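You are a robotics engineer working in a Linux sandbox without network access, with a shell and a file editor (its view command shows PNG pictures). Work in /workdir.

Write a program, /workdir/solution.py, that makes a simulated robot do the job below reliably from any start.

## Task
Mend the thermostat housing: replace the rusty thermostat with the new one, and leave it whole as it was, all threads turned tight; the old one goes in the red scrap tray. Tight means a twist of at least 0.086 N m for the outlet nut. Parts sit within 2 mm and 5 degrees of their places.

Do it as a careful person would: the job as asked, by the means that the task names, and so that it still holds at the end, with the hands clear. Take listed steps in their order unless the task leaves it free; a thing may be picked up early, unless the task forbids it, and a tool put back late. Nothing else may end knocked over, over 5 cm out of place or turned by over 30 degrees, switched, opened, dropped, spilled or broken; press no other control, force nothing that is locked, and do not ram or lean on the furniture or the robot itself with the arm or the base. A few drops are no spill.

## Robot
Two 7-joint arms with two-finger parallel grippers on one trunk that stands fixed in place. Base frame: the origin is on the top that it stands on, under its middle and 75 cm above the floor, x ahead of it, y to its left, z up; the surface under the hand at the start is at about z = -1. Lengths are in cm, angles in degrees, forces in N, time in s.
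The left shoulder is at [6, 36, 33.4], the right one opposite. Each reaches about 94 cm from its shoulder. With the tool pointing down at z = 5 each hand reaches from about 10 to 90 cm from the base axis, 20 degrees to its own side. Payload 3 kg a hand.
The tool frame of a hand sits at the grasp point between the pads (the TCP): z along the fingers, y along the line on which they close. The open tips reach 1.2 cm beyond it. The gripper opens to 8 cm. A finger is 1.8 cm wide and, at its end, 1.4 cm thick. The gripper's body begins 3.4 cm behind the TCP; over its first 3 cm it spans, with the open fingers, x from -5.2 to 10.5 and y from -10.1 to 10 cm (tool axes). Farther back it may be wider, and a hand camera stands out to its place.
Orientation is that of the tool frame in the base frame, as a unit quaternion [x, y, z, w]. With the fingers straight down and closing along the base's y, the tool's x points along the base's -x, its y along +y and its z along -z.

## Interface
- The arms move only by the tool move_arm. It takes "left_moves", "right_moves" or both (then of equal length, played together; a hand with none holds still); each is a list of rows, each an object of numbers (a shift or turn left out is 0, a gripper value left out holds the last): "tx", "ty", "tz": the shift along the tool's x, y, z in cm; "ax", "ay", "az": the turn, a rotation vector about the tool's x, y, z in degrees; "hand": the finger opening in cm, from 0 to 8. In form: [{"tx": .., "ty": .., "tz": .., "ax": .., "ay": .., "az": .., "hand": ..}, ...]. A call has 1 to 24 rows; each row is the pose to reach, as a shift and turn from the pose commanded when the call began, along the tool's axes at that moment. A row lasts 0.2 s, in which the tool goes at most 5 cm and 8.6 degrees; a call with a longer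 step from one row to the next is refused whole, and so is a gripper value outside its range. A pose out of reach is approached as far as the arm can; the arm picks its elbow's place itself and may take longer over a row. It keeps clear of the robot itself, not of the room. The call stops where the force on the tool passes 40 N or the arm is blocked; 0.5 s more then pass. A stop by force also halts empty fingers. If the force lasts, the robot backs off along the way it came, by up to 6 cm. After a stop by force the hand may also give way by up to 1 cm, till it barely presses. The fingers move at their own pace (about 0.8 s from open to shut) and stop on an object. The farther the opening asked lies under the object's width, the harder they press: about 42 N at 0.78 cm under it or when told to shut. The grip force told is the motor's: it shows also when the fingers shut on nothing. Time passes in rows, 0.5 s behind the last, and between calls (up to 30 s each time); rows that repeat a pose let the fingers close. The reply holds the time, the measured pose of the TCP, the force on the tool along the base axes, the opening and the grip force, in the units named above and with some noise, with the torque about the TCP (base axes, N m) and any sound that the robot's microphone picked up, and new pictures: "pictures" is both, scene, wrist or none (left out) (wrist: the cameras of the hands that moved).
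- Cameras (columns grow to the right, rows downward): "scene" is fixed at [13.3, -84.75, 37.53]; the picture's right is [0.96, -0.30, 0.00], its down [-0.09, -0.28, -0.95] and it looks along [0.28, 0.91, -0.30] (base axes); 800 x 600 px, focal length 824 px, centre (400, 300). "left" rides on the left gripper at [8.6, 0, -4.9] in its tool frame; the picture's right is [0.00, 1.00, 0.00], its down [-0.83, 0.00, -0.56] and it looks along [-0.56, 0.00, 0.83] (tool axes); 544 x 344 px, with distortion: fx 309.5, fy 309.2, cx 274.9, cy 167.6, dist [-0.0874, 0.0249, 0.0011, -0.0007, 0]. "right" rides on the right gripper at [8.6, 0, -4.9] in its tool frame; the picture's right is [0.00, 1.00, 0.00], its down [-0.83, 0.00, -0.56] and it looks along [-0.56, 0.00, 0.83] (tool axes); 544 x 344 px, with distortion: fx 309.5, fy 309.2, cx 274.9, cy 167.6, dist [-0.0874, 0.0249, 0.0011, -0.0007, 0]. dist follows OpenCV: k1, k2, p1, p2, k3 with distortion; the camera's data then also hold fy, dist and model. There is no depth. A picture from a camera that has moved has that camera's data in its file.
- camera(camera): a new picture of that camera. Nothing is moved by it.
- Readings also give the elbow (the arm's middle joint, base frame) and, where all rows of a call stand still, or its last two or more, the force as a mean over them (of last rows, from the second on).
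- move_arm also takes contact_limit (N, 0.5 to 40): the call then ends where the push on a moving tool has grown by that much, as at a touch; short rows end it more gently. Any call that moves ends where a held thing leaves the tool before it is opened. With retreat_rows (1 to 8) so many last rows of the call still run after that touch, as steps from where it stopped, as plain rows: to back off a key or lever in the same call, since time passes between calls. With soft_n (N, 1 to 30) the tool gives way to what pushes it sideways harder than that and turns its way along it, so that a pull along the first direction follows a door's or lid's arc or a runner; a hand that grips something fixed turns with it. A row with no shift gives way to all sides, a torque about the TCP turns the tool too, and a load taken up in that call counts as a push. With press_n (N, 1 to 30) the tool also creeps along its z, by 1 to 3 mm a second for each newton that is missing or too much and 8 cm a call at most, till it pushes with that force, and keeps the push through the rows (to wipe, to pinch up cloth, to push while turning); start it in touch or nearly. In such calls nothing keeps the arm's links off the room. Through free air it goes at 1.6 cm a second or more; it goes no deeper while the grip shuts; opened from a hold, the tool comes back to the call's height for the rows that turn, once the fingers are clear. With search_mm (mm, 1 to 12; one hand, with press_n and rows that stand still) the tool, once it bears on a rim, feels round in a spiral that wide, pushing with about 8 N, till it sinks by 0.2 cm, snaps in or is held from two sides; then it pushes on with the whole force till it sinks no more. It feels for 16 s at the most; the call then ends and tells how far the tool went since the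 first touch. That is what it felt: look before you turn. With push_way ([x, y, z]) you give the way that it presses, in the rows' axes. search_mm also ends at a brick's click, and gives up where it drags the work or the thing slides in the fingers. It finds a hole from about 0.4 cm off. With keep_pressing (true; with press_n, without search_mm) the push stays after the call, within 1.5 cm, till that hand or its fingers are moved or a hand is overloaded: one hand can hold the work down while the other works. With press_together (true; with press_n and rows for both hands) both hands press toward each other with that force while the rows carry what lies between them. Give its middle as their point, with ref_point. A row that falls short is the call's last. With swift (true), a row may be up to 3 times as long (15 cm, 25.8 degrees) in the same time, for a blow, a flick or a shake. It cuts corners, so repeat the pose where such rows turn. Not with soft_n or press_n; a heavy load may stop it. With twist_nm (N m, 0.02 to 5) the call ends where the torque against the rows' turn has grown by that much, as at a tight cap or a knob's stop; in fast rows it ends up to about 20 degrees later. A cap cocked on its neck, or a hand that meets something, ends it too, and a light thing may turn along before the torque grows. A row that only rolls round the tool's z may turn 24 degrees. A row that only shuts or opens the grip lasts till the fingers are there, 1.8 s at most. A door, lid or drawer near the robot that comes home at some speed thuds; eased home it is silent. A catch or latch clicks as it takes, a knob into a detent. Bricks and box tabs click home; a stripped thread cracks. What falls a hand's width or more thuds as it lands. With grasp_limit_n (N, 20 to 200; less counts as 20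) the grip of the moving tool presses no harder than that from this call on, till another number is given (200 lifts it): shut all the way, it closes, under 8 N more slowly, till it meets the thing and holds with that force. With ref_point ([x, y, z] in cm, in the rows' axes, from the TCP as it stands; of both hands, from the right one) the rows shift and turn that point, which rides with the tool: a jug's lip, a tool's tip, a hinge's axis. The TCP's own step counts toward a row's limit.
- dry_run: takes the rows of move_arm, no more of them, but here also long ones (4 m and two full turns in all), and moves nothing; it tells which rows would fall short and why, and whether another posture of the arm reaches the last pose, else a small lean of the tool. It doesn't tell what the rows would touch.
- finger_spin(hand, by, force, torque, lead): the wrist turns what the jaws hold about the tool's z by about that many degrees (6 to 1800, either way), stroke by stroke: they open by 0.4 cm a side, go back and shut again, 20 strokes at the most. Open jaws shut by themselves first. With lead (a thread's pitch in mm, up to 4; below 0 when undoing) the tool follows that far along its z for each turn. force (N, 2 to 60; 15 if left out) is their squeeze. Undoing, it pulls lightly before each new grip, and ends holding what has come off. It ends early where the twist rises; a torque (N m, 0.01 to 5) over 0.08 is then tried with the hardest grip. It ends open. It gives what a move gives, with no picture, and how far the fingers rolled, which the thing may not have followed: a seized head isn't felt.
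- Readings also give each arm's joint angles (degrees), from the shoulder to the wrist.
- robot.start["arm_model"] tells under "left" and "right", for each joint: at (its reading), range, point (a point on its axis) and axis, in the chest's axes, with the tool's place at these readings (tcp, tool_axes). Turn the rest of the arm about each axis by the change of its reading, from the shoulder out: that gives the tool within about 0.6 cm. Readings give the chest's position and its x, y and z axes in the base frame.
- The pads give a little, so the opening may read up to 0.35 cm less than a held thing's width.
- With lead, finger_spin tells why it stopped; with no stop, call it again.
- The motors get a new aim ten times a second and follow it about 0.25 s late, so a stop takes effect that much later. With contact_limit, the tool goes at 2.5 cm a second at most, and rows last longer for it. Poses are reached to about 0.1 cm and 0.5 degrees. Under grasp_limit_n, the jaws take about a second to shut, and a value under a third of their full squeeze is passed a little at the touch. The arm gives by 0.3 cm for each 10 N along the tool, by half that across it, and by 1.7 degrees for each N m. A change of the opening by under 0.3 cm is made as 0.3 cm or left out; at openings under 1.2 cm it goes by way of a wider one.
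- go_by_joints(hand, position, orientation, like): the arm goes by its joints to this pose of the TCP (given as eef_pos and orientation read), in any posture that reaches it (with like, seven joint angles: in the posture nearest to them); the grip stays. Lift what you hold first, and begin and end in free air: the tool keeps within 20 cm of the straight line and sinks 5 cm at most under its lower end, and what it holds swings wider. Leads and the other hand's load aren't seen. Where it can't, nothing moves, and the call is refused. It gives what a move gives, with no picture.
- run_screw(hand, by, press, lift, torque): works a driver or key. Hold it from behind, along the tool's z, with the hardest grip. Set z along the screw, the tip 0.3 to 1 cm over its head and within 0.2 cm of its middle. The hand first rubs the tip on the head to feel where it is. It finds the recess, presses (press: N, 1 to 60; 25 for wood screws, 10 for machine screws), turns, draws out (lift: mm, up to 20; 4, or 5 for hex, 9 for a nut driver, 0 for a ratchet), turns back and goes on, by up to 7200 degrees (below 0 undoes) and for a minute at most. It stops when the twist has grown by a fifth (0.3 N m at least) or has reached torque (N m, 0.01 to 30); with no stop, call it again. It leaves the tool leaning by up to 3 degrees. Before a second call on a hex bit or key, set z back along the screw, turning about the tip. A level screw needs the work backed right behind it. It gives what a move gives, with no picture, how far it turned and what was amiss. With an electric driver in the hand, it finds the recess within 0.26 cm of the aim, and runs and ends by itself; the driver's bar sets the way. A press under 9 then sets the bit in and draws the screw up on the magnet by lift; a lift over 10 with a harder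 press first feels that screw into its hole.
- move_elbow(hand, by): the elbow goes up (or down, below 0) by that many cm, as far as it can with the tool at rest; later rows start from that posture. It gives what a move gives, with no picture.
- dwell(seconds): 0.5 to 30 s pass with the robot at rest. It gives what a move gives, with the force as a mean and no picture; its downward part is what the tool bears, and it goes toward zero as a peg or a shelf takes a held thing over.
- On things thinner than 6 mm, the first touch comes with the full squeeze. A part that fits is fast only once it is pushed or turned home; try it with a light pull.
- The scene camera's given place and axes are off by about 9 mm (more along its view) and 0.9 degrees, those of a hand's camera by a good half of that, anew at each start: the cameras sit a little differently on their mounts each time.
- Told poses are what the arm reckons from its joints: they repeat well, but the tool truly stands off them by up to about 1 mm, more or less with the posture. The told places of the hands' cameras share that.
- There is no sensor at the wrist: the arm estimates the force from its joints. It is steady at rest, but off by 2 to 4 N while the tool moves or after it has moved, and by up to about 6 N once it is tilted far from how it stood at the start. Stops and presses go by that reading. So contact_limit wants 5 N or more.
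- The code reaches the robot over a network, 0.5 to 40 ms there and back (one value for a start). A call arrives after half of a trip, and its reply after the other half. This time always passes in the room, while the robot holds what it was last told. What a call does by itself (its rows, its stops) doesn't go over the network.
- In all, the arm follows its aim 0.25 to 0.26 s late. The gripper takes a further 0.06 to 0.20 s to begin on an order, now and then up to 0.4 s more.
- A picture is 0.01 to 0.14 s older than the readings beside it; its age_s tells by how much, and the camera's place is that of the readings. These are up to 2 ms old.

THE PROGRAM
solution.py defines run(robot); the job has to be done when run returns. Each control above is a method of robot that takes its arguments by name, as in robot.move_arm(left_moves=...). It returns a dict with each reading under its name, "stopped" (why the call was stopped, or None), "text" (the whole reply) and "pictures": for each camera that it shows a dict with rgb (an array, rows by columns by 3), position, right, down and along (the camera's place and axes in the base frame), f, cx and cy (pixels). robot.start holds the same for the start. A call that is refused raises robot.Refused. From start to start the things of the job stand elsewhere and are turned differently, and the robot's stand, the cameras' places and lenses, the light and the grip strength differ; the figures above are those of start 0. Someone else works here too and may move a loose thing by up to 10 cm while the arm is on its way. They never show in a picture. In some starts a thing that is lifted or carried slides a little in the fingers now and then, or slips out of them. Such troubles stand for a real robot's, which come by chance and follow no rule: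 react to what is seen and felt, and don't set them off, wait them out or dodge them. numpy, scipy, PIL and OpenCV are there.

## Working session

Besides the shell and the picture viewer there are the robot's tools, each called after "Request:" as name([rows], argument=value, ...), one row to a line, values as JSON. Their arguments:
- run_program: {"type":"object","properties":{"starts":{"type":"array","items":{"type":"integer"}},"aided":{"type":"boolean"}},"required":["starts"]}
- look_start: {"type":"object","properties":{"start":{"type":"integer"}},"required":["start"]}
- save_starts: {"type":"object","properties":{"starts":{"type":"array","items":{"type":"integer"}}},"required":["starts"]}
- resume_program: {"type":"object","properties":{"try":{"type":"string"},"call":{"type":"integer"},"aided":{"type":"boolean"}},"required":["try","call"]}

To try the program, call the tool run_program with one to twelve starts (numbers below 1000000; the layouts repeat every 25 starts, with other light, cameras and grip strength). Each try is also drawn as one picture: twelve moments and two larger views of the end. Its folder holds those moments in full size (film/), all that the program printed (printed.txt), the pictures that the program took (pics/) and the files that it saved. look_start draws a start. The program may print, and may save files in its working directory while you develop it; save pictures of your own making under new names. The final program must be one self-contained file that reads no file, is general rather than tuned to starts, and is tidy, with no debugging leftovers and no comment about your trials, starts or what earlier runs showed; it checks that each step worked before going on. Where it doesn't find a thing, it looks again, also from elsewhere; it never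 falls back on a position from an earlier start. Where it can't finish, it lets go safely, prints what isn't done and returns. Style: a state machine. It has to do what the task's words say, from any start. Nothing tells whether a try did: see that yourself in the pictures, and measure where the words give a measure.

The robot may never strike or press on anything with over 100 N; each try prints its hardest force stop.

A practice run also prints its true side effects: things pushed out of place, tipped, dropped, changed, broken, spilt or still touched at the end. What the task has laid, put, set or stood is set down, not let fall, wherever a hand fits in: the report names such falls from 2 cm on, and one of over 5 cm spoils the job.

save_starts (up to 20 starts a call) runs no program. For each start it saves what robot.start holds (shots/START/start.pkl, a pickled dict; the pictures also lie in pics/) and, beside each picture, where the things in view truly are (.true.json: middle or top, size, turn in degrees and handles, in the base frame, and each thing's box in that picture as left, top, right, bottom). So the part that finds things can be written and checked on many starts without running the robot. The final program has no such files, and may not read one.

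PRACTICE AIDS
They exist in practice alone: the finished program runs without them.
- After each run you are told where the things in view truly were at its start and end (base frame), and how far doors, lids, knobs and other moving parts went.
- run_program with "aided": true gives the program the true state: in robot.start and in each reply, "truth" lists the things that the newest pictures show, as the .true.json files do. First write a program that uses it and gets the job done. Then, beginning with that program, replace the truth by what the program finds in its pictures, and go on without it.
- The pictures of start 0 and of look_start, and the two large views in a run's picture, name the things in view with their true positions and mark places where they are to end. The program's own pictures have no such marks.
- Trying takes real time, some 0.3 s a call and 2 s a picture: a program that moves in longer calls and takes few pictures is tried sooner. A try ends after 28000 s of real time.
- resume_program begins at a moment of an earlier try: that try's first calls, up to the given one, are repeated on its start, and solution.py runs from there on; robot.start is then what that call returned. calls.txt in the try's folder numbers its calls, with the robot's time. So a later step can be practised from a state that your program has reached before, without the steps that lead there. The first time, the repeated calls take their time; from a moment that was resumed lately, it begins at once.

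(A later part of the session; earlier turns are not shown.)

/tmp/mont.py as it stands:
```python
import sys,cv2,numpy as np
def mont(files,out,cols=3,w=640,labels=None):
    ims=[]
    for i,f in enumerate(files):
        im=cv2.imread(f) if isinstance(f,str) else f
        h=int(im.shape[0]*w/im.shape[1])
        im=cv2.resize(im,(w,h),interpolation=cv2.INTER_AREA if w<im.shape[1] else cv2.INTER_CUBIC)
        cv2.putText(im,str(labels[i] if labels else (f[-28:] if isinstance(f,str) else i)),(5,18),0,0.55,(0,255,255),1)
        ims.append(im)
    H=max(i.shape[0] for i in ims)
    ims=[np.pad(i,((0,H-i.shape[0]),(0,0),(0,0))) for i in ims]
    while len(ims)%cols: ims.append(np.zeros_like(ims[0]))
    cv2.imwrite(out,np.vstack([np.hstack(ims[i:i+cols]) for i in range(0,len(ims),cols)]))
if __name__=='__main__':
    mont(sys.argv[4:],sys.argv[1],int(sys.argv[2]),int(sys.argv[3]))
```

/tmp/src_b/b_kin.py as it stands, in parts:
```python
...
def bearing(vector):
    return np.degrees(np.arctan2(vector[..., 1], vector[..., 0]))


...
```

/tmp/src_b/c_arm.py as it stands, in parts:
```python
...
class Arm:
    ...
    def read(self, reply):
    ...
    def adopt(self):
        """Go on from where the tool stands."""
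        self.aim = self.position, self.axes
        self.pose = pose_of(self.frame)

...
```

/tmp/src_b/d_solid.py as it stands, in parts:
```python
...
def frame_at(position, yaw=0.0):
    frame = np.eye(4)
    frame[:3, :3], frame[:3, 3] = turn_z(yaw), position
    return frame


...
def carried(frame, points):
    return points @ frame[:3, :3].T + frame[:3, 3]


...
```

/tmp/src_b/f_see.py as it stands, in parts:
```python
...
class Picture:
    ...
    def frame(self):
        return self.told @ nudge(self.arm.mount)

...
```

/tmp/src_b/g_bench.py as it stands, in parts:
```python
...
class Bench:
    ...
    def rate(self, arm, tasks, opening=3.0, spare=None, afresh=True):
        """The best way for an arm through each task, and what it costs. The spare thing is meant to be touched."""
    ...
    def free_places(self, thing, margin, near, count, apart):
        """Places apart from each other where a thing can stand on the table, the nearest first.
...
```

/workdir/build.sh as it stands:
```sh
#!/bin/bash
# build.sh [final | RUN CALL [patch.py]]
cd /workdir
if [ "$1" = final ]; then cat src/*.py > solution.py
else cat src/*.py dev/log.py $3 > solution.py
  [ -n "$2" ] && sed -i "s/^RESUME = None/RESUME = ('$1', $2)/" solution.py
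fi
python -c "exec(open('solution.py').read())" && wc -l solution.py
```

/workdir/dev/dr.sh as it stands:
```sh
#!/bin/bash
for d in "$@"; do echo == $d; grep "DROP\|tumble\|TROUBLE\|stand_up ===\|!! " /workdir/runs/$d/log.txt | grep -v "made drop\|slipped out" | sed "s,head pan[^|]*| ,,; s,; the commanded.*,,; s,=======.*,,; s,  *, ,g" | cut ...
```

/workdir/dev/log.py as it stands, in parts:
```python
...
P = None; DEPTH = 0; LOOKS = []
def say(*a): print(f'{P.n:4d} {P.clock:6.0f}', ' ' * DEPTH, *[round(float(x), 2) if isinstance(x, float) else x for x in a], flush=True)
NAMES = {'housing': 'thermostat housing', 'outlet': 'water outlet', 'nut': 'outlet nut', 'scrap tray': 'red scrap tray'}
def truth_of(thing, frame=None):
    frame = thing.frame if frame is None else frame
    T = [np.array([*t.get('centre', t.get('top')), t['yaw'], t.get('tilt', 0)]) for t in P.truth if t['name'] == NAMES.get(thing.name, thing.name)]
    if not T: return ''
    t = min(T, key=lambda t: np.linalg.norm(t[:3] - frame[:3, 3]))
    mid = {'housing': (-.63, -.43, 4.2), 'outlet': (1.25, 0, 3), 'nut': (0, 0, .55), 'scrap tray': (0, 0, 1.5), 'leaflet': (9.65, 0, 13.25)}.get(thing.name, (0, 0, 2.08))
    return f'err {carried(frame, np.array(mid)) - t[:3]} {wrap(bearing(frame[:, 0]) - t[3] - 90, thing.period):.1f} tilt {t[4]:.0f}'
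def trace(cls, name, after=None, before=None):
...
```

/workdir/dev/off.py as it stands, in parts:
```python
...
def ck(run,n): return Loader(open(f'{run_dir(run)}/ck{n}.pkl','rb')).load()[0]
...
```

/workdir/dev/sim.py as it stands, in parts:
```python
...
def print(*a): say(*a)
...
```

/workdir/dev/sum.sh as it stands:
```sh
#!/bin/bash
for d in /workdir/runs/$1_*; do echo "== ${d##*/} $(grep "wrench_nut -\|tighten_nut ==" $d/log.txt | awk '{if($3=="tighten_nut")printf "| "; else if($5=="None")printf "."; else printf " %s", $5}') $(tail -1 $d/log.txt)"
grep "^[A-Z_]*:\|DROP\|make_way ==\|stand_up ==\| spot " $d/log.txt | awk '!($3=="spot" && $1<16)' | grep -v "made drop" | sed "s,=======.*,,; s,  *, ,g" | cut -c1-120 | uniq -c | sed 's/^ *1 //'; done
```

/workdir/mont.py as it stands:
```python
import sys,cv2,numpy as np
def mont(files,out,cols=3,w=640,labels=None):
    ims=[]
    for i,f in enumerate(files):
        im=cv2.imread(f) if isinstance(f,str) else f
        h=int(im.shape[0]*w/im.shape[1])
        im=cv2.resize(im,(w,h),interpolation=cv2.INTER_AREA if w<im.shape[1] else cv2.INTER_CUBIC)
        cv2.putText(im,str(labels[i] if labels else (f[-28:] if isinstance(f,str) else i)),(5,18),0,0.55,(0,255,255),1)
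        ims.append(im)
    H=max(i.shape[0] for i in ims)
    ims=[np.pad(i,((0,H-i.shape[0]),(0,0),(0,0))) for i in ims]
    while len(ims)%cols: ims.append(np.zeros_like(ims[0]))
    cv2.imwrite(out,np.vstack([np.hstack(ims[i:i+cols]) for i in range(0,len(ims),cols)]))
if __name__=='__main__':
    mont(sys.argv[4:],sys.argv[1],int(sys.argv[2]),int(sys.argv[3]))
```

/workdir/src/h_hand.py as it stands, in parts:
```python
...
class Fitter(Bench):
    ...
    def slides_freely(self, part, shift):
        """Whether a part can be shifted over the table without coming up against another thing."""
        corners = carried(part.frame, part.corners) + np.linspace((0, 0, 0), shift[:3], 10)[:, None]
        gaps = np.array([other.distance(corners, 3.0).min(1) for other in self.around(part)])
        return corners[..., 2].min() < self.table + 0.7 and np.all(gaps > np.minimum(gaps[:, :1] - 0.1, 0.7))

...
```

```bash
cd /workdir && ./build.sh && cat dev/off.py | head -60; cat dev/p1.py dev/p2.py
```

```text
2173 solution.py
import pickle, sys, time, glob, json
sys.path.insert(0,'/workdir')
from mont import mont
for _f in sorted(glob.glob('/workdir/src/*.py')): exec(compile(open(_f).read(),_f,'exec'))
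np.set_printoptions(precision=2,suppress=True,linewidth=200)
NUT_IN_JAWS = np.array([[-1, 0, 0, 0], [0, 1, 0, 0], [0, 0, -1, 1.5], [0, 0, 0, 1.0]])
class FakeRobot:
    class Refused(Exception): pass
    def __init__(s):
        s.start={'stopped':None}
        for side in SIDES:
            T=link_frames(READY,side)[7]
            s.start.update({side+'_eef_pos':T[:3,3],side+'_orientation':Rotation.from_matrix(T[:3,:3]).as_quat(),side+'_joint angles':READY,side+'_finger_gap':8,side+'_wrist_force':[0,0,0],side+'_ft_torque':[0,0,0]})
def run_dir(run): return sorted(glob.glob(f'/workdir/runs/{run}'))[-1]
def looks(run): return pickle.load(open(run_dir(run)+'/looks.pkl','rb'))
def fresh(name):
    J=Job(FakeRobot()); t=next(t for t in [J.housing,J.outlet,J.old,J.new,J.tray,J.leaflet,*J.nuts] if t.name==name); t.bear({}); return t
def look(run,n):
    L=looks(run); k=int(np.argmin([abs(l['n']-n) for l in L])); l=L[k]; f=sorted((f for f in glob.glob(run_dir(run)+'/pics/*.png') if '/000_' not in f),key=lambda f:int(f.split('/')[-1].split('_')[0]))[k][:-4]
    shot=json.load(open(f+'.json')); shot['rgb']=cv2.imread(f+'.png')[...,::-1]
    arm=Arm(FakeRobot(),l['side']); arm.frame,arm.gap,arm.mount,arm.table_colour=l['frame'],l['gap'],l['mount'],l['colour']
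    body=MAST_CAPSULES+[c for q,s in zip(l['joints'],SIDES) for c in placed_capsules(q,s,3 if s==l['side'] else 7)]
    T=[]
    for name,fr,parts in l['things']:
        t=fresh(name); t.frame=fr; t.bear({fresh(a):b for a,b in parts})
        if fr is not None: T.append(t)
    return Picture(shot,arm,body),T,l
class Loader(pickle.Unpickler):
    def persistent_load(s,i): return FakeRobot() if i=='robot' else globals()[i]
def ck(run,n): return Loader(open(f'{run_dir(run)}/ck{n}.pkl','rb')).load()[0]
COL=dict(table=(160,80,20),grey=(170,170,170),black=(20,20,20),brass=(0,220,255),rust=(20,70,140),green=(0,200,0),red=(0,0,220))
def classes(p): return np.uint8(sum(p.odds[k][...,None]*np.array(COL[k]) for k in COL))
def draw(p,things,k=1.5,reach=3):
    im=cv2.resize(np.uint8(np.clip((p.rgb[...,::-1]/255)**0.8*255,0,255)),None,fx=k,fy=k,interpolation=cv2.INTER_CUBIC)
    A=[*things,p.fingers]
    for t in A:
        pts,st,pa=p.outline(t,[o for o in A if o is not t],4.0)
        if len(pts):
            m,s=p.edges(pts,st,pa,reach)
            for u,mi,si in zip(p.pixels(pts),m,s):
                cv2.circle(im,tuple(np.int32(np.round(((u+.5)*k-.5)*8))),10 if k>1.5 else 6,(0,255,0) if si>.15 and abs(mi)<1.2 else (0,0,255) if si>.15 else (255,0,255),-1,cv2.LINE_AA,3)
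    return im
def plan(J,extra=(),k=5):
    b=J.bench; im=np.zeros((120*k,131*k,3),np.uint8)+40
    im[np.kron(b.bare[::-1,::-1],np.ones((k,k)))>0]=(120,70,30)
    px=lambda P:np.int32(np.stack([(65.5-P[...,1])*k,(79.5-P[...,0])*k],-1))
    for t in b.things+([b.held] if b.held else []):
        for s in t.solids: cv2.fillConvexPoly(im,cv2.convexHull(px(carried(t.frame,s.corners))),COL.get(s.paint,(200,200,200)))
    for c,r in (((0,0),5),((-3,36),11),((-3,-36),11)): cv2.circle(im,px(np.array(c)),r*k,(255,255,255),2)
    w=b.wall; p=-w[2]*w[:2]; d=np.array([-w[1],w[0]]); cv2.line(im,px(p+99*d),px(p-99*d),(0,0,255),2)
    for p in extra: cv2.circle(im,px(np.array(p)),3,(0,255,0),-1)
    cv2.circle(im,px(b.arm.position),6,(255,0,255),2)
    return im[5*k:95*k]
def PATCH(job):
    b = job.bench
    if not hasattr(b, 'workplace'): b.workplace, b.origins = Thing('workplace', Job(P).housing.solids, job.housing.frame), []
def run(robot):
    global P
    P = Proxy(robot)
    a = Arm(P, 'left')
    p = a.pose.copy(); o = []
    for dz in np.arange(0.1, 1.2, 0.1):
        a.jaws(1.85); a.move(raised(p, dz)); a.jaws(0, 28); o.append(f'{a.position[2]-p[2]:.2f}:{a.gap}')
    print(*o); o = []
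    a.jaws(1.85)
    for dz in np.arange(0.0, -0.55, -0.07):
        a.jaws(2.3); a.move(raised(p, dz), step=0.1); a.jaws(0, 28); o.append(f'{a.position[2]-p[2]:.2f}:{a.gap}')
        if a.gap > 1.6: break
    print(*o, p, [t['centre'] for t in robot.camera(camera='left')['truth'] if 'nut' in t['name']], [t['size'] for t in robot.camera(camera='left')['truth'] if 'nut' in t['name']])
```

Request:
run_program(starts=[4023,4001], aided=true)

```text
start 4023: the program ran to its end; ended at 1673 s after 1136 calls; force stops 0; side effects: none; picture: runs/066_start4023/film.png
truly, at the start (base frame, cm): thermostat housing middle [16.5, 10.7, 3.8], turned 119.0 degrees; new thermostat middle [-1.4, 19.8, 1.8], turned 123.0 degrees; water outlet middle [15.1, 9.4, 7.9], turned 119.0 degrees; outlet nut middle [11.8, 7.5, 7.4], turned 119.0 degrees; outlet nut middle [20.4, 7.4, 7.4], turned 119.0 degrees; outlet nut middle [16.2, 15.0, 7.4], turned 119.0 degrees
truly, at the end (base frame, cm): thermostat housing middle [16.4, 10.5, 3.8], turned 119.0 degrees; new thermostat middle [16.0, 9.9, 4.0], turned 169.0 degrees; water outlet middle [15.0, 9.2, 7.9], turned 119.0 degrees; outlet nut middle [11.7, 7.4, 7.4], turned 116.0 degrees; outlet nut middle [20.4, 7.3, 7.4], turned 174.0 degrees; outlet nut middle [16.2, 14.8, 7.4], turned -4.0 degrees; rusty thermostat middle [5.2, -13.6, 2.2], turned 117.0 degrees; scrap top [3.3, -13.8, 0.1], turned -173.0 degrees; cylinder head middle [16.7, 117.3, 6.9], turned 88.0 degrees
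Done. Twists of the nuts: 0.27 N m, 0.23 N m, 0.16 N m

start 4001: the program ran to its end; ended at 1418 s after 877 calls; force stops 0; side effects: none; picture: runs/066_start4001/film.png
truly, at the start (base frame, cm): thermostat housing middle [20.0, -12.0, 3.6], turned -72.0 degrees; new thermostat middle [33.2, -25.9, 1.5], turned 172.0 degrees; water outlet middle [21.6, -11.0, 7.6], turned -72.0 degrees; outlet nut middle [25.2, -9.8, 7.1], turned -72.0 degrees; outlet nut middle [16.7, -8.1, 7.1], turned -72.0 degrees; outlet nut middle [19.5, -16.3, 7.1], turned -72.0 degrees; scrap top [15.0, 21.2, -0.2], turned -80.0 degrees; leaflet middle [50.0, -8.7, 12.7], turned -75.0 degrees
truly, at the end (base frame, cm): thermostat housing middle [19.9, -12.4, 3.6], turned -71.0 degrees; water outlet middle [21.5, -11.5, 7.6], turned -71.0 degrees; outlet nut middle [25.1, -10.2, 7.2], turned 106.0 degrees; outlet nut middle [16.6, -8.5, 7.2], turned 44.0 degrees; outlet nut middle [19.4, -16.7, 7.2], turned -136.0 degrees; rusty thermostat middle [15.8, 18.8, 1.9], turned -170.0 degrees; scrap top [15.0, 21.2, -0.2], turned -80.0 degrees; leaflet middle [50.0, -8.7, 12.7], turned -75.0 degrees
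Done. Twists of the nuts: 0.20 N m, 0.26 N m, 0.32 N m
```

```bash
cd /workdir; dev/sum.sh 066; dev/dr.sh 066_start4023 066_start4001; grep -B2 is_threaded runs/066_start4001/log.txt runs/066_start4023/log.txt | grep -v " go " | cut -c1-200 | head -30; for r in 4001 4023; do grep "sees housing" runs/066_start$r/log.txt | awk '{printf "%s:%s(%s %s %s %s) ", $1,$6,$7,$8,$9,$10} END{print ""}' | cut -c1-1800; done
```

```text
== 066_start4001 | ........ 0.2| ........ 0.26| ........ 0.32  877   1418  END
== 066_start4023 | ........ 0.27| ........ 0.06 0.23| ........ 0.16 1136   1674  END
UNDO_NUT: something stands where the housing was to go
REMOVE_OUTLET: the right arm stopped: stopped in row 7 (right hand): the held thing left the tool; the commanded pose is
RECOVER: the outlet has slipped out of the fingers
FIT_NEW: the right arm stopped: stopped in row 6 (right hand): the held thing left the tool; the commanded pose is now t
RECOVER: the new thermostat has slipped out of the fingers
 437 768 spot new thermostat 0.74 [ 1.05 12.29 -0.34] -54.23 0.0 err [-0.05 0.09 -0.06] -0.2 tilt 0
PUT_BACK: the right arm stopped: stopped in row 8 (right hand): the held thing left the tool; the commanded pose is now 
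RECOVER: the housing has slipped out of the fingers
1094 1629 spot housing 0.55 [18.63 11.77 -0.34] -161.56 0.0 err [-0.01 -0.02 0.06] -0.6 tilt 0
== 066_start4023
 51 62 TROUBLE in undo_nut something stands where the housing was to go
 272 564 !! move_arm stopped in row 7 (right hand): the held thing left the tool
 272 564 TROUBLE in remove_outlet the right arm stopped: stopped in row 7 (right hand): the held thing left the tool
 375 683 TROUBLE in approach no hand gets there l6 r1 l30 l26 r10
 401 726 !! move_arm heard: thud | stopped in row 6 (right hand): the held thing left the tool
 401 726 TROUBLE in approach the right arm stopped: stopped in row 6 (right hand): the held thing left the tool
 405 729 TROUBLE in approach no hand gets there r130 r124 l10
 416 743 TROUBLE in approach no hand gets there r124 r128 l227
 437 768 TROUBLE in approach no hand gets there l6 r1 r19 r10 l128
 862 1327 TROUBLE in approach no hand gets there l9 r2 l229 r2 r9 r7 l8 r1 r7 l8
1075 1613 !! move_arm stopped in row 8 (right hand): the held thing left the tool
1075 1613 TROUBLE in approach the right arm stopped: stopped in row 8 (right hand): the held thing left the tool
== 066_start4001
runs/066_start4001/log.txt:  75    177   is_threaded True 0.84 [0. 0. 0.] 0.0
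--
runs/066_start4001/log.txt:  86    190   is_threaded False 0.77 [-0.04  0.02 -0.  ] 0.16
--
runs/066_start4001/log.txt: 148    349   is_threaded False 0.88 [-0.02 -0.01 -0.03] 0.09
--
runs/066_start4001/log.txt: 208    507   is_threaded False 0.88 [0.01 0.02 0.03] 0.13
--
runs/066_start4001/log.txt: 416    778   is_threaded True 1.0 [-4.3  -2.33  8.  ] 0.25
--
runs/066_start4001/log.txt: 586   1010   is_threaded True 1.0 [-0.1  -4.97  7.91] 0.22
--
runs/066_start4001/log.txt: 749   1227   is_threaded True 0.97 [ 4.35 -2.57  7.97] 0.08
--
runs/066_start4023/log.txt: 106    205   is_threaded True 0.81 [ 0.  0. -0.] 0.0
--
runs/066_start4023/log.txt: 117    217   is_threaded False 0.72 [ 0.01  0.   -0.03] 0.07
--
runs/066_start4023/log.txt: 176    367   is_threaded False 0.74 [ 0.   -0.   -0.01] 0.17
--
runs/066_start4023/log.txt: 239    525   is_threaded False 0.78 [-0.01 -0.   -0.02] 0.02
--
runs/066_start4023/log.txt: 556    915   is_threaded True 0.89 [-4.89 -0.85  7.98] 0.44
--
runs/066_start4023/log.txt: 711   1123   is_threaded True 1.0 [-1.88 -4.65  7.94] 0.22
--
runs/066_start4023/log.txt: 934   1417   is_threaded True 0.95 [-2.95  3.98  7.96] 0.24
23:0.85([ 20.35 -11.49 -1.19]) 28:0.86([ 20.4 -11.32 -1.19]) 33:0.9([ 20.54 -11.32 -1.19]) 37:0.78([ 20.47 -11.42 -0.6) 39:0.86([ 20.42 -11.44 -0.6) 54:0.89([ 20.53 -11.47 -0.6) 59:0.9([ 20.58 -11.47 -0.6) 64:0.89([ 20.55 -11.49 -0.6) 69:0.88([ 20.52 -11.52 -0.6) 73:0.84([ 20.49 -11.56 -0.6) 82:0.86([ 20.51 -11.56 -0.6) 106:0.93([ 20.56 -11.43 -0.6) 108:0.91([ 20.49 -11.45 -0.6) 125:0.92([ 20.49 -11.44 -0.6) 130:0.91([ 20.53 -11.38 -0.6) 135:0.91([ 20.55 -11.42 -0.6) 140:0.92([ 20.57 -11.4 -0.6) 144:0.91([ 20.55 -11.38 -0.6) 168:0.92([ 20.43 -11.35 -0.6) 170:0.87([ 20.52 -11.37 -0.6) 185:0.89([ 20.5 -11.43 -0.6) 190:0.87([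 20.46 -11.61 -0.6) 195:0.91([ 20.46 -11.47 -0.6) 200:0.87([ 20.38 -11.5 -0.6) 204:0.9([ 20.39 -11.54 -0.6) 227:0.91([ 20.4 -11.48 -0.6) 229:0.92([ 20.41 -11.45 -0.6) 268:0.91([ 20.39 -11.56 -0.6) 276:0.85([ 20.59 -11.58 -0.6) 281:0.83([ 20.52 -11.49 -0.6) 285:0.72([ 20.43 -11.52 -0.6) 287:0.71([ 20.44 -11.53 -0.6) 336:0.95([ 20.38 -11.5 -0.6) 338:0.9([ 20.42 -11.47 -0.6) 346:0.89([ 20.43 -11.51 -0.6) 366:0.94([ 20.38 -11.51 -0.6) 368:0.89([ 20.42 -11.49 -0.6) 379:0.93([ 20.4 -11.53 -0.6) 400:0.78([ 20.41 -11.55 -0.6) 402:0.83([ 20.41 -11.49 -0.6) 423:0.89([ 20.36 -11.48 -0.6) 428:0.89([ 20.34 -11.51 -0.6) 433:0.89([ 20.35 -11.5 -0.6) 443:0.9([ 20.38 -11.5 -0.6) 453:0.89([ 20.34 -11.55 -0.6) 463:0.88([ 20.32 -11.54 -0.6) 473:0.88([ 20.35 -11.52 -0.6) 483:0.89([ 20.43 -11.47 -0.6) 493:0.89([ 20.37 -11.51 -0.6) 503:0.87([ 20.36 -11.57 -0.6) 513:0.87([ 20.34 -11.54 -0.6) 538:0.88([ 20.37 -11.57 -0.6) 540:0.75([ 20.37 -11.58 -0.6) 559:0.9([ 20.43 -11.61 -0.6) 561:0.9([ 20.38 -11.58 -0.6) 573:0.91([ 20.39 -11.57 -0.6) 593:0.81([ 20.33 -11.53 -0.6) 598:0.86([ 20.21 -11.58 -0.6) 603:0.86([ 20.2 -11.5 -0.6]) 613:0.87([ 20.17 -11.67 -0.6) 623:0.82([ 20.14 -11.6
23:0.8([16.04 9.9 -0.47] -151.03) 28:0.87([16.16 9.81 -0.47] -151.12) 33:0.91([16.26 9.93 -0.47] -151.16) 37:0.92([16.16 9.94 -0.34] -151.24) 39:0.9([16.14 9.95 -0.34] -151.23) 64:0.92([24.99 15. -0.34] -179.71) 68:0.78([25.06 14.95 -0.34] -179.68) 70:0.83([25.02 14.97 -0.34] -179.64) 85:0.85([24.91 14.98 -0.34] -179.69) 90:0.86([24.92 14.97 -0.34] -179.45) 95:0.85([24.88 14.98 -0.34] -179.28) 100:0.87([24.99 15.05 -0.34] -179.46) 104:0.81([24.94 15.05 -0.34] -179.37) 113:0.82([25. 15.03 -0.34] -179.3) 136:0.81([25.03 15.08 -0.34] -179.18) 138:0.83([25.04 15.1 -0.34] -179.01) 153:0.85([24.97 15.12 -0.34] -178.94) 158:0.85([25.01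 15.07 -0.34] -178.42) 163:0.85([24.98 15.13 -0.34] -178.46) 168:0.84([24.96 15.09 -0.34] -178.38) 172:0.84([24.97 15.1 -0.34] -178.55) 196:0.91([24.83 15. -0.34] -179.38) 198:0.89([24.85 14.99 -0.34] -179.41) 216:0.93([24.83 14.94 -0.34] -179.22) 221:0.92([24.82 15. -0.34] -179.15) 226:0.89([24.83 14.99 -0.34] -179.23) 231:0.91([24.86 14.96 -0.34] -179.28) 235:0.91([24.84 14.96 -0.34] -179.45) 262:0.84([24.89 14.88 -0.34] -179.19) 264:0.84([24.89 14.86 -0.34] -179.17) 291:0.84([24.9 14.91 -0.34] -179.06) 291:0.87([24.91 14.93 -0.34] -179.32) 291:0.94([24.88 14.94 -0.34] -179.22) 295:0.95([24.88 14.97 -0.34] -179.22) 297:0.95([24.9 14.96 -0.34] -179.28) 335:0.92([24.9 14.94 -0.34] -178.74) 343:0.95([24.89 14.99 -0.34] -178.78) 348:0.87([24.9 14.98 -0.34] -178.88) 353:0.82([24.8 14.96 -0.34] -178.7) 355:0.79([24.84 14.97 -0.34] -178.72) 482:0.94([24.88 14.92 -0.34] -179.21) 484:0.87([24.83 14.93 -0.34] -179.07) 491:0.94([24.84 14.91 -0.34] -179.1) 510:0.83([24.92 14.93 -0.34] -179.12) 512:0.78([24.88 14.94 -0.34] -179.09) 522:0.69([24.87 14.98 -0.34] -178.96) 540:0.92([24.81 14.88 -0.34] -178.8) 542:0.87([24.81 14.89 -0.34] -178.47) 563:0.88([24.7
```

```bash
cd /workdir; ls runs/066_start4023/ck* runs/066_start4001/ck* | tr '\n' ' '; echo; grep "=========" runs/066_start4023/log.txt | cut -c1-50; grep "=========" runs/066_start4001/log.txt | cut -c1-50 | head; python - <<'EOF'
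import json,glob,numpy as np
for run,side,ns in (('063_start4001','left',range(40,260)),):
    for f in sorted(glob.glob(f'/workdir/runs/{run}/pics/*_{side}.json')):
        n=int(f.split('/')[-1].split('_')[0])
        if n in ns:
            d=json.load(open(f)); print(n,d['position'],end='; ')
EOF
```

```text
runs/066_start4001/ck0.pkl runs/066_start4001/ck101.pkl runs/066_start4001/ck14.pkl runs/066_start4001/ck164.pkl runs/066_start4001/ck223.pkl runs/066_start4001/ck248.pkl runs/066_start4001/ck307.pkl runs/066_start4001/ck33.pkl runs/066_start4001/ck346.pkl runs/066_start4001/ck379.pkl runs/066_start4001/ck418.pkl runs/066_start4001/ck540.pkl runs/066_start4001/ck588.pkl runs/066_start4001/ck710.pkl runs/066_start4001/ck751.pkl runs/066_start4001/ck873.pkl runs/066_start4023/ck0.pkl runs/066_start4023/ck1057.pkl runs/066_start4023/ck1075.pkl runs/066_start4023/ck1077.pkl runs/066_start4023/ck1079.pkl runs/066_start4023/ck1109.pkl runs/066_start4023/ck1133.pkl runs/066_start4023/ck132.pkl runs/066_start4023/ck14.pkl runs/066_start4023/ck191.pkl runs/066_start4023/ck254.pkl runs/066_start4023/ck272.pkl runs/066_start4023/ck274.pkl runs/066_start4023/ck276.pkl runs/066_start4023/ck291.pkl runs/066_start4023/ck315.pkl runs/066_start4023/ck33.pkl runs/066_start4023/ck375.pkl runs/066_start4023/ck401.pkl runs/066_start4023/ck403.pkl runs/066_start4023/ck405.pkl runs/066_start4023/ck437.pkl runs/066_start4023/ck491.pkl runs/066_start4023/ck51.pkl runs/066_start4023/ck522.pkl runs/066_start4023/ck558.pkl runs/066_start4023/ck64.pkl runs/066_start4023/ck679.pkl runs/066_start4023/ck713.pkl runs/066_start4023/ck859.pkl runs/066_start4023/ck936.pkl 
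   0      0  survey ========= cpu 0
  14     18  calibrate ========= cpu 3
  33     47  undo_nut ========= cpu 4
  51     62  recover ========= cpu 6
  64     73  undo_nut ========= cpu 7
 132    234  undo_nut ========= cpu 9
 191    384  undo_nut ========= cpu 11
 254    541  remove_outlet ========= cpu 13
 272    564  recover ========= cpu 14
 274    565  recover ========= cpu 14
 276    567  search ========= cpu 14
 291    579  remove_outlet ========= cpu 15
 315    605  scrap_old ========= cpu 16
 375    683  fit_new ========= cpu 19
 401    726  recover ========= cpu 25
 403    727  recover ========= cpu 25
 405    729  search ========= cpu 25
 437    768  fit_new ========= cpu 27
 491    841  fit_outlet ========= cpu 35
 522    879  fit_nut ========= cpu 36
 558    917  tighten_nut ========= cpu 37
 679   1092  fit_nut ========= cpu 39
 713   1126  tighten_nut ========= cpu 40
 859   1320  fit_nut ========= cpu 42
 936   1419  tighten_nut ========= cpu 51
1057   1594  put_back ========= cpu 53
1075   1613  recover ========= cpu 53
1077   1614  recover ========= cpu 53
1079   1617  search ========= cpu 53
1109   1645  put_back ========= cpu 55
1133   1668  finish ========= cpu 56
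   0      0  survey ========= cpu 0
  14     16  calibrate ========= cpu 3
  33     46  undo_nut ========= cpu 4
 101    209  undo_nut ========= cpu 7
 164    373  undo_nut ========= cpu 9
 223    526  remove_outlet ========= cpu 11
 248    558  scrap_old ========= cpu 13
 307    644  fit_new ========= cpu 16
 346    697  fit_outlet ========= cpu 18
 379    738  fit_nut ========= cpu 19
44 [33.34, -7.03, 17.96]; 47 [33.36, -7.09, 14.32]; 67 [33.27, -7.1, 13.35]; 75 [33.43, -7.11, 13.55]; 83 [33.37, -7.1, 13.74]; 91 [33.4, -7.09, 13.93]; 97 [32.88, -5.89, 14.71]; 101 [32.89, -5.89, 13.67]; 103 [32.88, -5.89, 14.67]; 107 [23.32, -1.01, 17.93]; 110 [23.28, -0.98, 6.24]; 115 [23.28, -0.93, 9.08]; 121 [23.24, -13.93, 17.99]; 123 [23.37, -13.79, 14.34]; 140 [23.39, -13.79, 13.34]; 147 [23.35, -13.74, 13.51]; 153 [23.36, -13.81, 13.67]; 160 [23.29, -13.84, 13.88]; 166 [24.1, -12.83, 14.7]; 169 [24.03, -12.79, 13.66]; 171 [24.14, -12.82, 14.67]; 177 [20.25, 7.08, 17.91]; 179 [20.31, 6.95, 6.2]; 184 [20.28, 6.97, 9.13]; 189 [21.13, -7.72, 17.89]; 191 [21.16, -7.74, 14.21]; 207 [21.24, -7.8, 13.28]; 213 [21.23, -7.78, 13.49]; 219 [21.26, -7.77, 13.7]; 229 [21.09, -8.07, 18.0]; 231 [20.53, -9.37, 14.93]; 242 [20.62, -9.35, 13.99]; 248 [19.38, -9.29, 14.73]; 251 [19.45, -9.28, 13.79]; 253 [19.43, -9.28, 14.72]; 257 [29.23, -20.01, 18.13]; 259 [29.28, -20.02, 6.42]; 
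```

```bash
cd /workdir && cat > dev/p3.py <<'EOF'
def PATCH(job):
    b = job.bench
    for a in b.arms:
        a.read(P.start); a.adopt()
    P.camera(camera='scene')
    say([(t['name'], t.get('centre'), t['yaw']) for t in P.truth])
    say([(t.name, t.place, round(t.yaw), truth_of(t)) for t in b.things])
    if b.lost: job.new.frame = frame_at(b.arm.position - (0, 0, 3))
    for t in b.things:
        if t.name in ('housing', 'outlet'):
            T = [x for x in P.truth if x['name'] == NAMES[t.name]]
            if T:
                f = frame_at(0, T[0]['yaw'] + 90)
                mid = {'housing': (-.63, -.43, 4.2), 'outlet': (1.25, 0, 3)}[t.name]
                t.frame = frame_at((*(T[0]['centre'] - carried(f, np.array(mid)))[:2], b.table), T[0]['yaw'] + 90)
trace(Arm, 'jaws', lambda r, a, o, *x: (o, r, 'F', a.force) if sys._getframe(2).f_code.co_name == 'drag_clear' else None)
import sys
EOF
./build.sh 066_start4023 405 dev/p3.py; export OMP_NUM_THREADS=1; python - <<'EOF'
exec(open('/workdir/dev/off.py').read())
J=ck('066_start4023',405); print([(t.name,t.place,round(t.yaw)) for t in J.bench.things], J.bench.lost[0].name)
import json
for n in (156,223,291,321,71):
    d=json.load(open(f'/workdir/runs/063_start4023/pics/{n:03d}_right.json'))
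    R=np.column_stack([d['right'],d['down'],d['along']])@np.column_stack([(0,1,0),(-.83,0,-.56),(-.56,0,.83)]).T
    print(n, np.array(d['position'])-R@(8.6,0,-4.9))
EOF
```

```text
2190 solution.py
[('scrap tray', array([  3.26, -13.85,  -0.34]), 7), ('leaflet', array([-13.05,  -8.96,  -0.34]), 175), ('housing', array([24.84, 14.97, -0.34]), -179), ('nut', array([28.02, -0.93, -0.34]), 60), ('nut', array([23.03, -1.92, -0.34]), 60), ('nut', array([29.98, 30.03, -0.34]), -120), ('outlet', array([25.  , -9.97, -0.34]), 60)] new thermostat
156 [28.86 -4.14  2.  ]
223 [24.03 -0.92  1.8 ]
291 [29.98 30.    1.78]
321 [ 25.17 -11.89   5.23]
71 [24.95 14.99 10.47]
```

```bash
cd /workdir && python - <<'EOF'
p='dev/p3.py'; s=open(p).read()
s=s.replace("    for t in b.things:\n        if t.name in","    job.nuts[0].frame = frame_at((29, -4, b.table), 60); job.nuts[1].frame = frame_at((24, -0.9, b.table), 60); job.outlet.frame = frame_at((25.15, -11.9, b.table), 61)\n    for t in b.things:\n        if t.name in")
open(p,'w').write(s)
EOF
./build.sh 066_start4023 405 dev/p3.py
```

```text
2191 solution.py
```

Request:
resume_program(try="063_start4023", call=370, aided=true)

```text
start 4023: the program ran to its end; ended at 1427 s after 615 calls; force stops 0; side effects: none; picture: runs/067_start4023/film.png
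truly, at the start (base frame, cm): thermostat housing middle [16.5, 10.7, 3.8], turned 119.0 degrees; new thermostat middle [-1.4, 19.8, 1.8], turned 123.0 degrees; water outlet middle [15.1, 9.4, 7.9], turned 119.0 degrees; outlet nut middle [11.8, 7.5, 7.4], turned 119.0 degrees; outlet nut middle [20.4, 7.4, 7.4], turned 119.0 degrees; outlet nut middle [16.2, 15.0, 7.4], turned 119.0 degrees
truly, at the end (base frame, cm): thermostat housing middle [27.6, 15.5, 3.8], turned 92.0 degrees; new thermostat middle [9.1, 22.6, 1.9], turned 129.0 degrees; water outlet middle [23.9, -11.9, 2.7], turned 91.0 degrees; outlet nut middle [29.0, -4.0, 0.2], turned 150.0 degrees; outlet nut middle [24.0, -0.9, 0.2], turned -151.0 degrees; outlet nut middle [28.0, 36.0, 0.2], turned -150.0 degrees; rusty thermostat middle [5.3, -13.6, 2.2], turned 117.0 degrees; cylinder head middle [16.7, 117.3, 6.9], turned 88.0 degrees
Not done: seating the new thermostat, refitting the outlet, tightening the nuts, putting the housing back
```

```bash
cd /workdir; head -60 runs/067_start4023/log.txt | cut -c1-260
```

```text
 406      0  [('thermostat housing', [25.4, 15.4, 3.8], 92.0), ('new thermostat', [9.1, 22.6, 1.9], 129.0), ('water outlet', [23.9, -11.9, 2.7], 91.0), ('outlet nut', [29.0, -4.0, 0.2], 150.0), ('outlet nut', [24.0, -0.9, 0.2], -151.0), ('outlet nut', [30.0, 3
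 406      0  [('scrap tray', array([  3.26, -13.85,  -0.34]), 7, 'err [-0.04 -0.05 -0.04] 89.8 tilt 0'), ('leaflet', array([-13.05,  -8.96,  -0.34]), 175, 'err [0.14 0.32 0.01] 0.7 tilt 0'), ('housing', array([24.84, 14.97, -0.34]), -179, 'err [0.06 0.01 0.06]
 406      0  search ========= cpu 1
 406      0   finds_seated new thermostat False
 406      0    TROUBLE in approach no hand gets there r139 r132 l13
 410    718   approach right [ 16.54   7.1   21.66 130.     0.  ] cost r5 r1 l2 q [ 56.  -8.  21. 146.   4.  41. -57.]
 415    722   approach right [ 30.17  18.09  31.66 180.     0.  ] cost r1 r2 l2 q [  51.    9.   16.  110.   -3.   62. -112.]
 417    722    TROUBLE in approach no hand gets there r125 r130 l227
 420    726   approach right [ 7.32 -4.76 31.66 90.    0.  ] cost r10 r9 l11 q [ 60. -48.  26. 159.  21.  67. -20.]
 422    727    spot new thermostat 0.23 [ 9.31 22.76 -0.34] 1.03 0.0 err [ 0.21  0.16 -0.16] 0.0 tilt 65
 422    727   sees new thermostat False 0.23 [ 7.32 18.09 -0.34] 0.0 err [-1.78 -4.51 -0.16] 0.0 tilt 65
 422    727   likely_places new thermostat 3 [12.93 22.22  5.83] [ 8.   23.2   0.41] [14.4  29.12 -0.08] [22.29 34.05 13.23] true ([9.1, 22.6, 1.9], 65)
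 425    732   approach right [12.4  19.22 14.53 80.    0.  ] cost r9 r3 l3 q [ 54.  20.  29. 126. -16.  38.  14.]
 430    736   approach right [ 14.21  19.46  14.53 115.     0.  ] cost r7 r1 l2 q [ 47.  22.  35. 124. -20.  39. -20.]
 432    737    take_up right
 438    747   approach right [ 29.57  22.22  30.53 180.     0.  ] cost r8 r2 l3 r9 r2 q [  62.   15.    6.  102.   -2.   63. -111.]
 440    748   likely_places new thermostat 3 [10.25 22.99  2.17] [12.71 22.99  6.11] [14.19 28.41  1.18] [15.67 27.92 12.03] true ([9.1, 22.6, 1.9], 65)
 440    748   tumble new thermostat 0.78 at [10.25 22.99  2.17] [ 7.73 21.58  0.93] lean 64.77 way 37.89 err [ 0.11  0.14 -0.09] -0.1 tilt 65
 440    748  stand_up ========= cpu 3
 440    748    TROUBLE in approach no hand gets there r103 r103 l43
 440    748    TROUBLE in approach no hand gets there l228 r28 l228 r21 l129 r11 l47 r8 r103 r38 l228
STAND_UP: no hand gets there
 440    748  recover ========= cpu 5
 442    752  make_way ========= cpu 5
 445    757   approach right [ 24.79  14.95  10.46 122.     0.  ] cost l2 r2 l127 r1 r1 q [ 74.  21.  -4. 129.   3.  31. -54.]
 446    757   sees housing True 0.91 [24.73 14.87 -0.34] -178.61 err [-0.05 -0.09  0.06] -0.6 tilt 0
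 448    758   sees housing True 0.9 [24.74 14.87 -0.34] -178.66 err [-0.04 -0.08  0.06] -0.7 tilt 0
 450    759   settle [-0.    0.02 -0.05] [0.25 0.21] F [-1.6 -1.5 -1.4]
 460    770   settle [ 0.03 -0.04 -0.03] [0.25 0.21] F [ 1.3 -2.7 -1.3]
 462    771   grasp housing 6.96 25.1 [-0.05 -0.    5.54] F [-1.1 -3.9 -1. ]
 464    772   check_hold housing 0.82 gap 6.96 fit [-0.07 -0.02  5.53] [-0.2  0.2  0. ] hold [-0.05 -0.    5.54]  err [ 0.   -0.02  0.03] -0.7 tilt 0
 467    774   approach right [ 27.01  14.98   7.82 121.84   0.31] cost r1 q [ 72.  25.  -4. 126.   2.  29. -55.]
 468    774   check_hold housing 0.77 gap 6.96 fit [-0.04 -0.01  5.57] [-0.2  0.3  0. ] hold [-0.05 -0.    5.54]  err [ 0.01 -0.    0.05] -0.1 tilt 0
 470    776   check_hold housing 0.77 gap 6.96 fit [-0.07  0.02  5.54] [-0.3  0.2  0. ] hold [-0.05 -0.    5.54]  err [-0.01 -0.04  0.05] -0.1 tilt 0
 471    778   go [-0.01  0.02  0.11] F [-0.4 -0.5 -6.8] 6.96
 475    781   sees housing True 0.82 [27.   15.03 -0.34] -178.3 err [ 0.02 -0.02  0.06] -0.3 tilt 0
 475    781  search ========= cpu 7
 475    781   finds_seated new thermostat False
 475    781    TROUBLE in approach no hand gets there r129 r127 l7
 478    784   approach right [ 16.95  10.59  21.66 130.     0.  ] cost r2 q [ 76.  -2.   1. 140.  -0.  42. -53.]
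 483    788   approach right [ 30.58  21.58  31.66 180.     0.  ] cost r1 r2 l2 q [  71.   14.   -5.  102.    1.   64. -114.]
 485    788    TROUBLE in approach no hand gets there r102 r103 l228
 488    792   approach right [ 7.73 13.98 21.66 90.    0.  ] cost r18 r17 l5 q [ 85.   2.   3. 135.  -1.  44.  -2.]
 490    793    spot new thermostat 0.23 [ 8.74 23.08 -0.34] -25.29 0.0 err [-0.36  0.48 -0.16] -0.3 tilt 65
 490    793   sees new thermostat False 0.07 [ 7.73 21.58 -0.34] -23.69 err [-1.37 -1.02 -0.16] 0.3 tilt 65
 490    793   likely_places new thermostat 3 [ 9.88 23.24  1.89] [ 7.91 22.75  0.41] [12.35 23.24  5.83] [14.32 30.64 -0.08] true ([9.1, 22.6, 1.9], 65)
 493    796   approach right [ 8.6  20.48 10.59 65.    0.  ] cost r19 r6 l13 q [ 89.  24.  -2. 124.   1.  33.  22.]
 495    797    take_up right
 501    807   approach right [ 12.61  17.4   14.59 115.     0.  ] cost r20 r1 l5 r20 r1 q [ 70.  15.  12. 130.  -5.  36. -28.]
 507    814   approach right [ 26.53  23.24  26.59 180.     0.  ] cost r8 r7 l124 q [  73.   17.   -3.  106.    1.   57. -110.]
 509    815   likely_places new thermostat 3 [ 8.19 22.54  0.69] [10.16 23.03  2.66] [15.09 22.54  8.08] [13.12 29.44 -1.28] true ([9.1, 22.6, 1.9], 65)
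 509    815   tumble new thermostat 0.55 at [ 8.19 22.54  0.69] [10.61 22.9   3.28] lean 139.4 way -176.72 err [ 0.16  0.22 -0.2 ] 0.2 tilt 65
 509    815    take_up right
 515    826   approach right [25.04 12.7  13.56 50.    0.  ] cost r7 r0 l2 r8 r0 q [ 60.  14.   8. 133.  -4.  33.  22.]
 520    830   approach right [ 28.96  12.7   13.56 130.     0.  ] cost r1 q [ 48.  17.  17. 130.  -9.  34. -59.]
 525    835   approach right [ 26.67  14.84  13.56 210.     0.  ] cost r1 q [  36.   21.   31.  127.  -19.   36. -129.]
 527    835   tumble new thermostat 0.37 at [27.   15.03  4.86] [28.58 17.78  5.69] lean 106.39 way -127.19 err [18.28 -6.41  3.2 ] -0.2 tilt 65
 530    842   approach right [ 7.38 19.75 10.46 80.    0.  ] cost r13 r14 l25 q [ 77.  23.  11. 125.  -9.  32.  15.]
 532    843    take_up right
 538    852   approach right [ 12.05  17.81  13.11 130.     0.  ] cost r17 r1 l9 r18 r1 q [ 74.  17.   9. 129.  -5.  34. -43.]
```

```bash
cd /workdir && export OMP_NUM_THREADS=1 OPENBLAS_NUM_THREADS=1; cat > /tmp/t.py <<'EOF'
exec(open('/workdir/dev/off.py').read())
J=ck('067_start4023',440); b=J.bench
np.set_printoptions(precision=0, suppress=True, linewidth=220)
part=J.new; middle=carried(part.frame, part.corners).mean(0); opening=7
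print(middle*10)
shifts = [(*(place - middle)[:2], 0.1, 0, 0) for place in b.free_places(part, 2.0, middle, 30, 3.0)]
shifts = np.array([shift for shift in shifts if np.linalg.norm(shift) > 2 and b.slides_freely(part, shift)])
def costs(poses, o=opening): return np.min([b.rate(arm, poses[:, None], o, part)[0] for arm in b.arms], 0)
pinches = np.array([(*middle, *grip) for grip in product(range(0, 360, 15), (0, -12, -22, -30, 15, 30, 45))])
c=costs(pinches); o=np.argsort(c)[:8]; print(pinches[o][:,3:].T, c[o]); pinches=pinches[o]
print((shifts[:,:2]+middle[:2]).T+0.0)
for tilt in (0,15,30):
    print(costs((*middle, bearing(part.frame[:, 2]), tilt) + shifts), tilt)
for tilt in (0,-12,-22):
    print(costs((*middle, bearing(part.frame[:, 2])+180, tilt) + shifts), tilt)
for p in pinches[:4]:
    print(b.rate(b.arms[1], np.array([(p, p + d) for d in shifts]), opening, part)[0], p[3:])
EOF
python /tmp/t.py
```

```text
[ 97. 231.  21.]
[[105. 330. 105.  60. 285. 300. 285. 270.]
 [-22.  45. -30. -22.  45.  45. -22.  45.]] [ 28.  38. 103. 105. 124. 125. 126. 126.]
[[ 7. 13. 10.  6. 13.  9.  5. 12.  8. 20. 11.  5. 20. 23. 14. 10.  6. 21. 24. 13.  9. 20. 24. 16. 12. 23. 27. 20.]
 [21. 21. 18. 18. 17. 15. 15. 14. 12. 28. 11. 11. 32. 29.  9.  8.  8. 35. 32.  6.  5. 38. 36.  4.  3. 39. 35. 42.]]
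[157. 229. 136. 131.  36. 123. 140.  21. 145. 170. 129. 175. 182. 148. 134. 146. 159. 182. 143. 154. 173. 182. 182. 127. 152. 182. 182. 182.] 0
[177. 229. 160. 140. 229.  19.  18. 133.  11. 171. 135.  18. 182. 168. 138. 129. 135. 182. 183. 145. 168. 182. 182. 139. 146. 102. 190. 102.] 15
[188. 229. 229. 158. 229. 141. 126. 145.   9. 229. 128.   8. 182. 162. 124.  33. 123. 102. 159.  38. 149. 102. 102. 132. 135. 102. 102. 102.] 30
[159. 228. 137. 132.  38. 127. 141.  29. 149. 172. 228. 175. 183. 150. 170. 165. 177. 183. 141. 145. 153. 183. 183.  32. 128. 183. 176. 183.] 0
[173. 229. 153. 139. 229.  29.  18. 150.  18. 158. 147. 125. 183. 160. 154. 147. 133. 183. 178. 124. 123. 183. 183. 139. 156. 183. 191. 229.] -12
[185. 229. 229. 151. 229.  38.  24. 157.  18. 229. 145.   9. 185. 171. 183. 151.  18. 185. 181. 121.  32. 104. 185. 147. 151. 104. 168. 106.] -22
[ 38. 147. 154. 124. 167. 163. 124. 195. 158. 229. 229. 177. 229. 229. 229. 229. 229. 229. 229. 229. 229. 229. 229. 229. 229. 229. 229. 203.] [105. -22.]
[ 41. 173. 171. 160. 203. 166. 231. 198. 231. 232. 197. 232. 232. 232. 187. 200. 232. 232. 232. 198. 168. 232. 232. 186. 176. 232. 232. 232.] [330.  45.]
[103. 103. 103. 103. 103. 103. 103. 103. 103. 103. 103. 103. 103. 103. 103. 103. 103. 103. 103. 103. 103. 103. 104. 103. 103. 104. 104. 104.] [105. -30.]
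[105. 105. 105. 105. 105. 111. 116. 112. 228. 106. 228. 228. 106. 106. 228. 228. 228. 106. 106. 228. 228. 106. 106. 229. 229. 106. 106. 106.] [ 60. -22.]
```

```bash
cd /workdir && export OMP_NUM_THREADS=1 OPENBLAS_NUM_THREADS=1; cat >> /tmp/t.py <<'EOF'
print()
for p in pinches[:2]:
  for keep in (0.5,0,-0.5):
   for turn in (0,30,-30):
    print(b.rate(b.arms[1], np.array([(p, p*(1,1,1,1,keep) + d+(0,0,0.3,turn,0)) for d in shifts]), opening, part)[0], p[3:],keep,turn)
EOF
python /tmp/t.py | tail -19
```

```text
[154.  40. 145. 161. 147. 154. 173. 200. 161. 229. 186. 190. 229. 229. 229. 229. 215. 229. 229. 229. 229. 198. 229. 229. 229. 229. 229. 194.] [105. -22.] 0.5 0
[ 30. 190.  36. 134. 163.  29. 145.  43. 144. 229. 229. 157. 229. 229. 229. 229. 183. 230. 230. 229. 184. 230. 230. 230. 229. 230. 230. 207.] [105. -22.] 0.5 30
[194. 171. 229. 201. 229. 229. 201. 229. 210. 173. 229. 206. 193. 229. 215. 123. 126. 198. 230. 128. 229. 192. 230. 130. 229. 198. 230. 191.] [105. -22.] 0.5 -30
[173. 146. 157. 174. 145. 162. 181. 229. 181. 229. 229. 196. 229. 229. 229. 229. 201. 229. 229. 229. 229. 197. 230. 229. 229. 230. 230. 193.] [105. -22.] 0 0
[153. 188. 143. 156.  41. 145. 174. 143. 169. 230. 159. 191. 230. 230. 230. 172. 196. 230. 230. 230. 193. 205. 230. 230. 230. 230. 230. 196.] [105. -22.] 0 30
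[191. 168. 229. 195. 229. 229. 196. 229. 194. 179. 230. 202. 193. 230. 230. 230. 200. 198. 230. 230. 196. 191. 194. 156. 230. 193. 230. 191.] [105. -22.] 0 -30
[189. 153. 169. 191. 158. 176. 187. 229. 181. 229. 229. 195. 196. 230. 230. 229. 199. 200. 230. 230. 230. 193. 230. 230. 230. 199. 230. 108.] [105. -22.] -0.5 0
[187. 230. 162. 189. 157. 162. 191. 153. 186. 230. 183. 191. 230. 230. 230. 201. 186. 230. 230. 230. 193. 205. 230. 230. 230. 230. 230. 108.] [105. -22.] -0.5 30
[191. 168. 230. 193. 230. 230. 196. 230. 176. 195. 230. 194. 193. 230. 230. 230. 198. 192. 196. 230. 230. 191. 198. 230. 230. 191. 208. 111.] [105. -22.] -0.5 -30
[144. 153. 153.  42. 174. 156. 151. 163. 232. 232. 156. 232. 232. 232. 204. 232. 232. 232. 232. 167. 232. 232. 232. 185. 157. 232. 232. 199.] [330.  45.] 0.5 0
[184. 232. 147. 157. 167. 148. 145. 175. 156. 232. 169. 232. 232. 232. 192. 156. 232. 232. 232. 172. 232. 232. 233. 194. 232. 190. 233. 105.] [330.  45.] 0.5 30
[161. 232. 160.  52. 159. 128. 125. 180. 130. 232. 232. 176. 232. 232. 232. 232. 126. 232. 232. 232. 232. 232. 233. 184. 232. 233. 233. 200.] [330.  45.] 0.5 -30
[169. 154.  43. 151. 154. 151. 175. 152. 167. 232. 151. 193. 233. 233. 160. 176. 194. 203. 233. 233. 233. 200. 233. 233. 233. 233. 233. 200.] [330.  45.] 0 0
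[199. 167. 154. 165.  43. 145. 169. 151. 165. 233. 233. 188. 199. 233. 162. 233. 196. 233. 233. 233. 233. 200. 233. 233. 233. 204. 233. 200.] [330.  45.] 0 30
[231. 131. 231. 231. 128. 231. 231. 127. 231. 129. 131. 231. 231. 131. 233. 129. 231. 231. 129. 233. 205. 231. 231. 233. 233. 231. 131. 231.] [330.  45.] 0 -30
[131. 127. 128. 231. 129. 131. 231. 131. 131. 233. 128. 231. 203. 233. 130. 131. 231. 203. 233. 131. 231. 205. 205. 125. 130. 203. 233. 116.] [330.  45.] -0.5 0
[200. 189. 186. 200. 182. 200. 200. 200. 187. 233. 196. 195. 200. 233. 233. 183. 199. 200. 233. 233. 193. 200. 233. 233. 233. 201. 193. 201.] [330.  45.] -0.5 30
[231. 231. 231. 231. 231. 231. 231. 231. 231. 231. 231. 231. 231. 231. 231. 231. 231. 232. 232. 231. 231. 232. 232. 232. 232. 232. 232. 232.] [330.  45.] -0.5 -30
```

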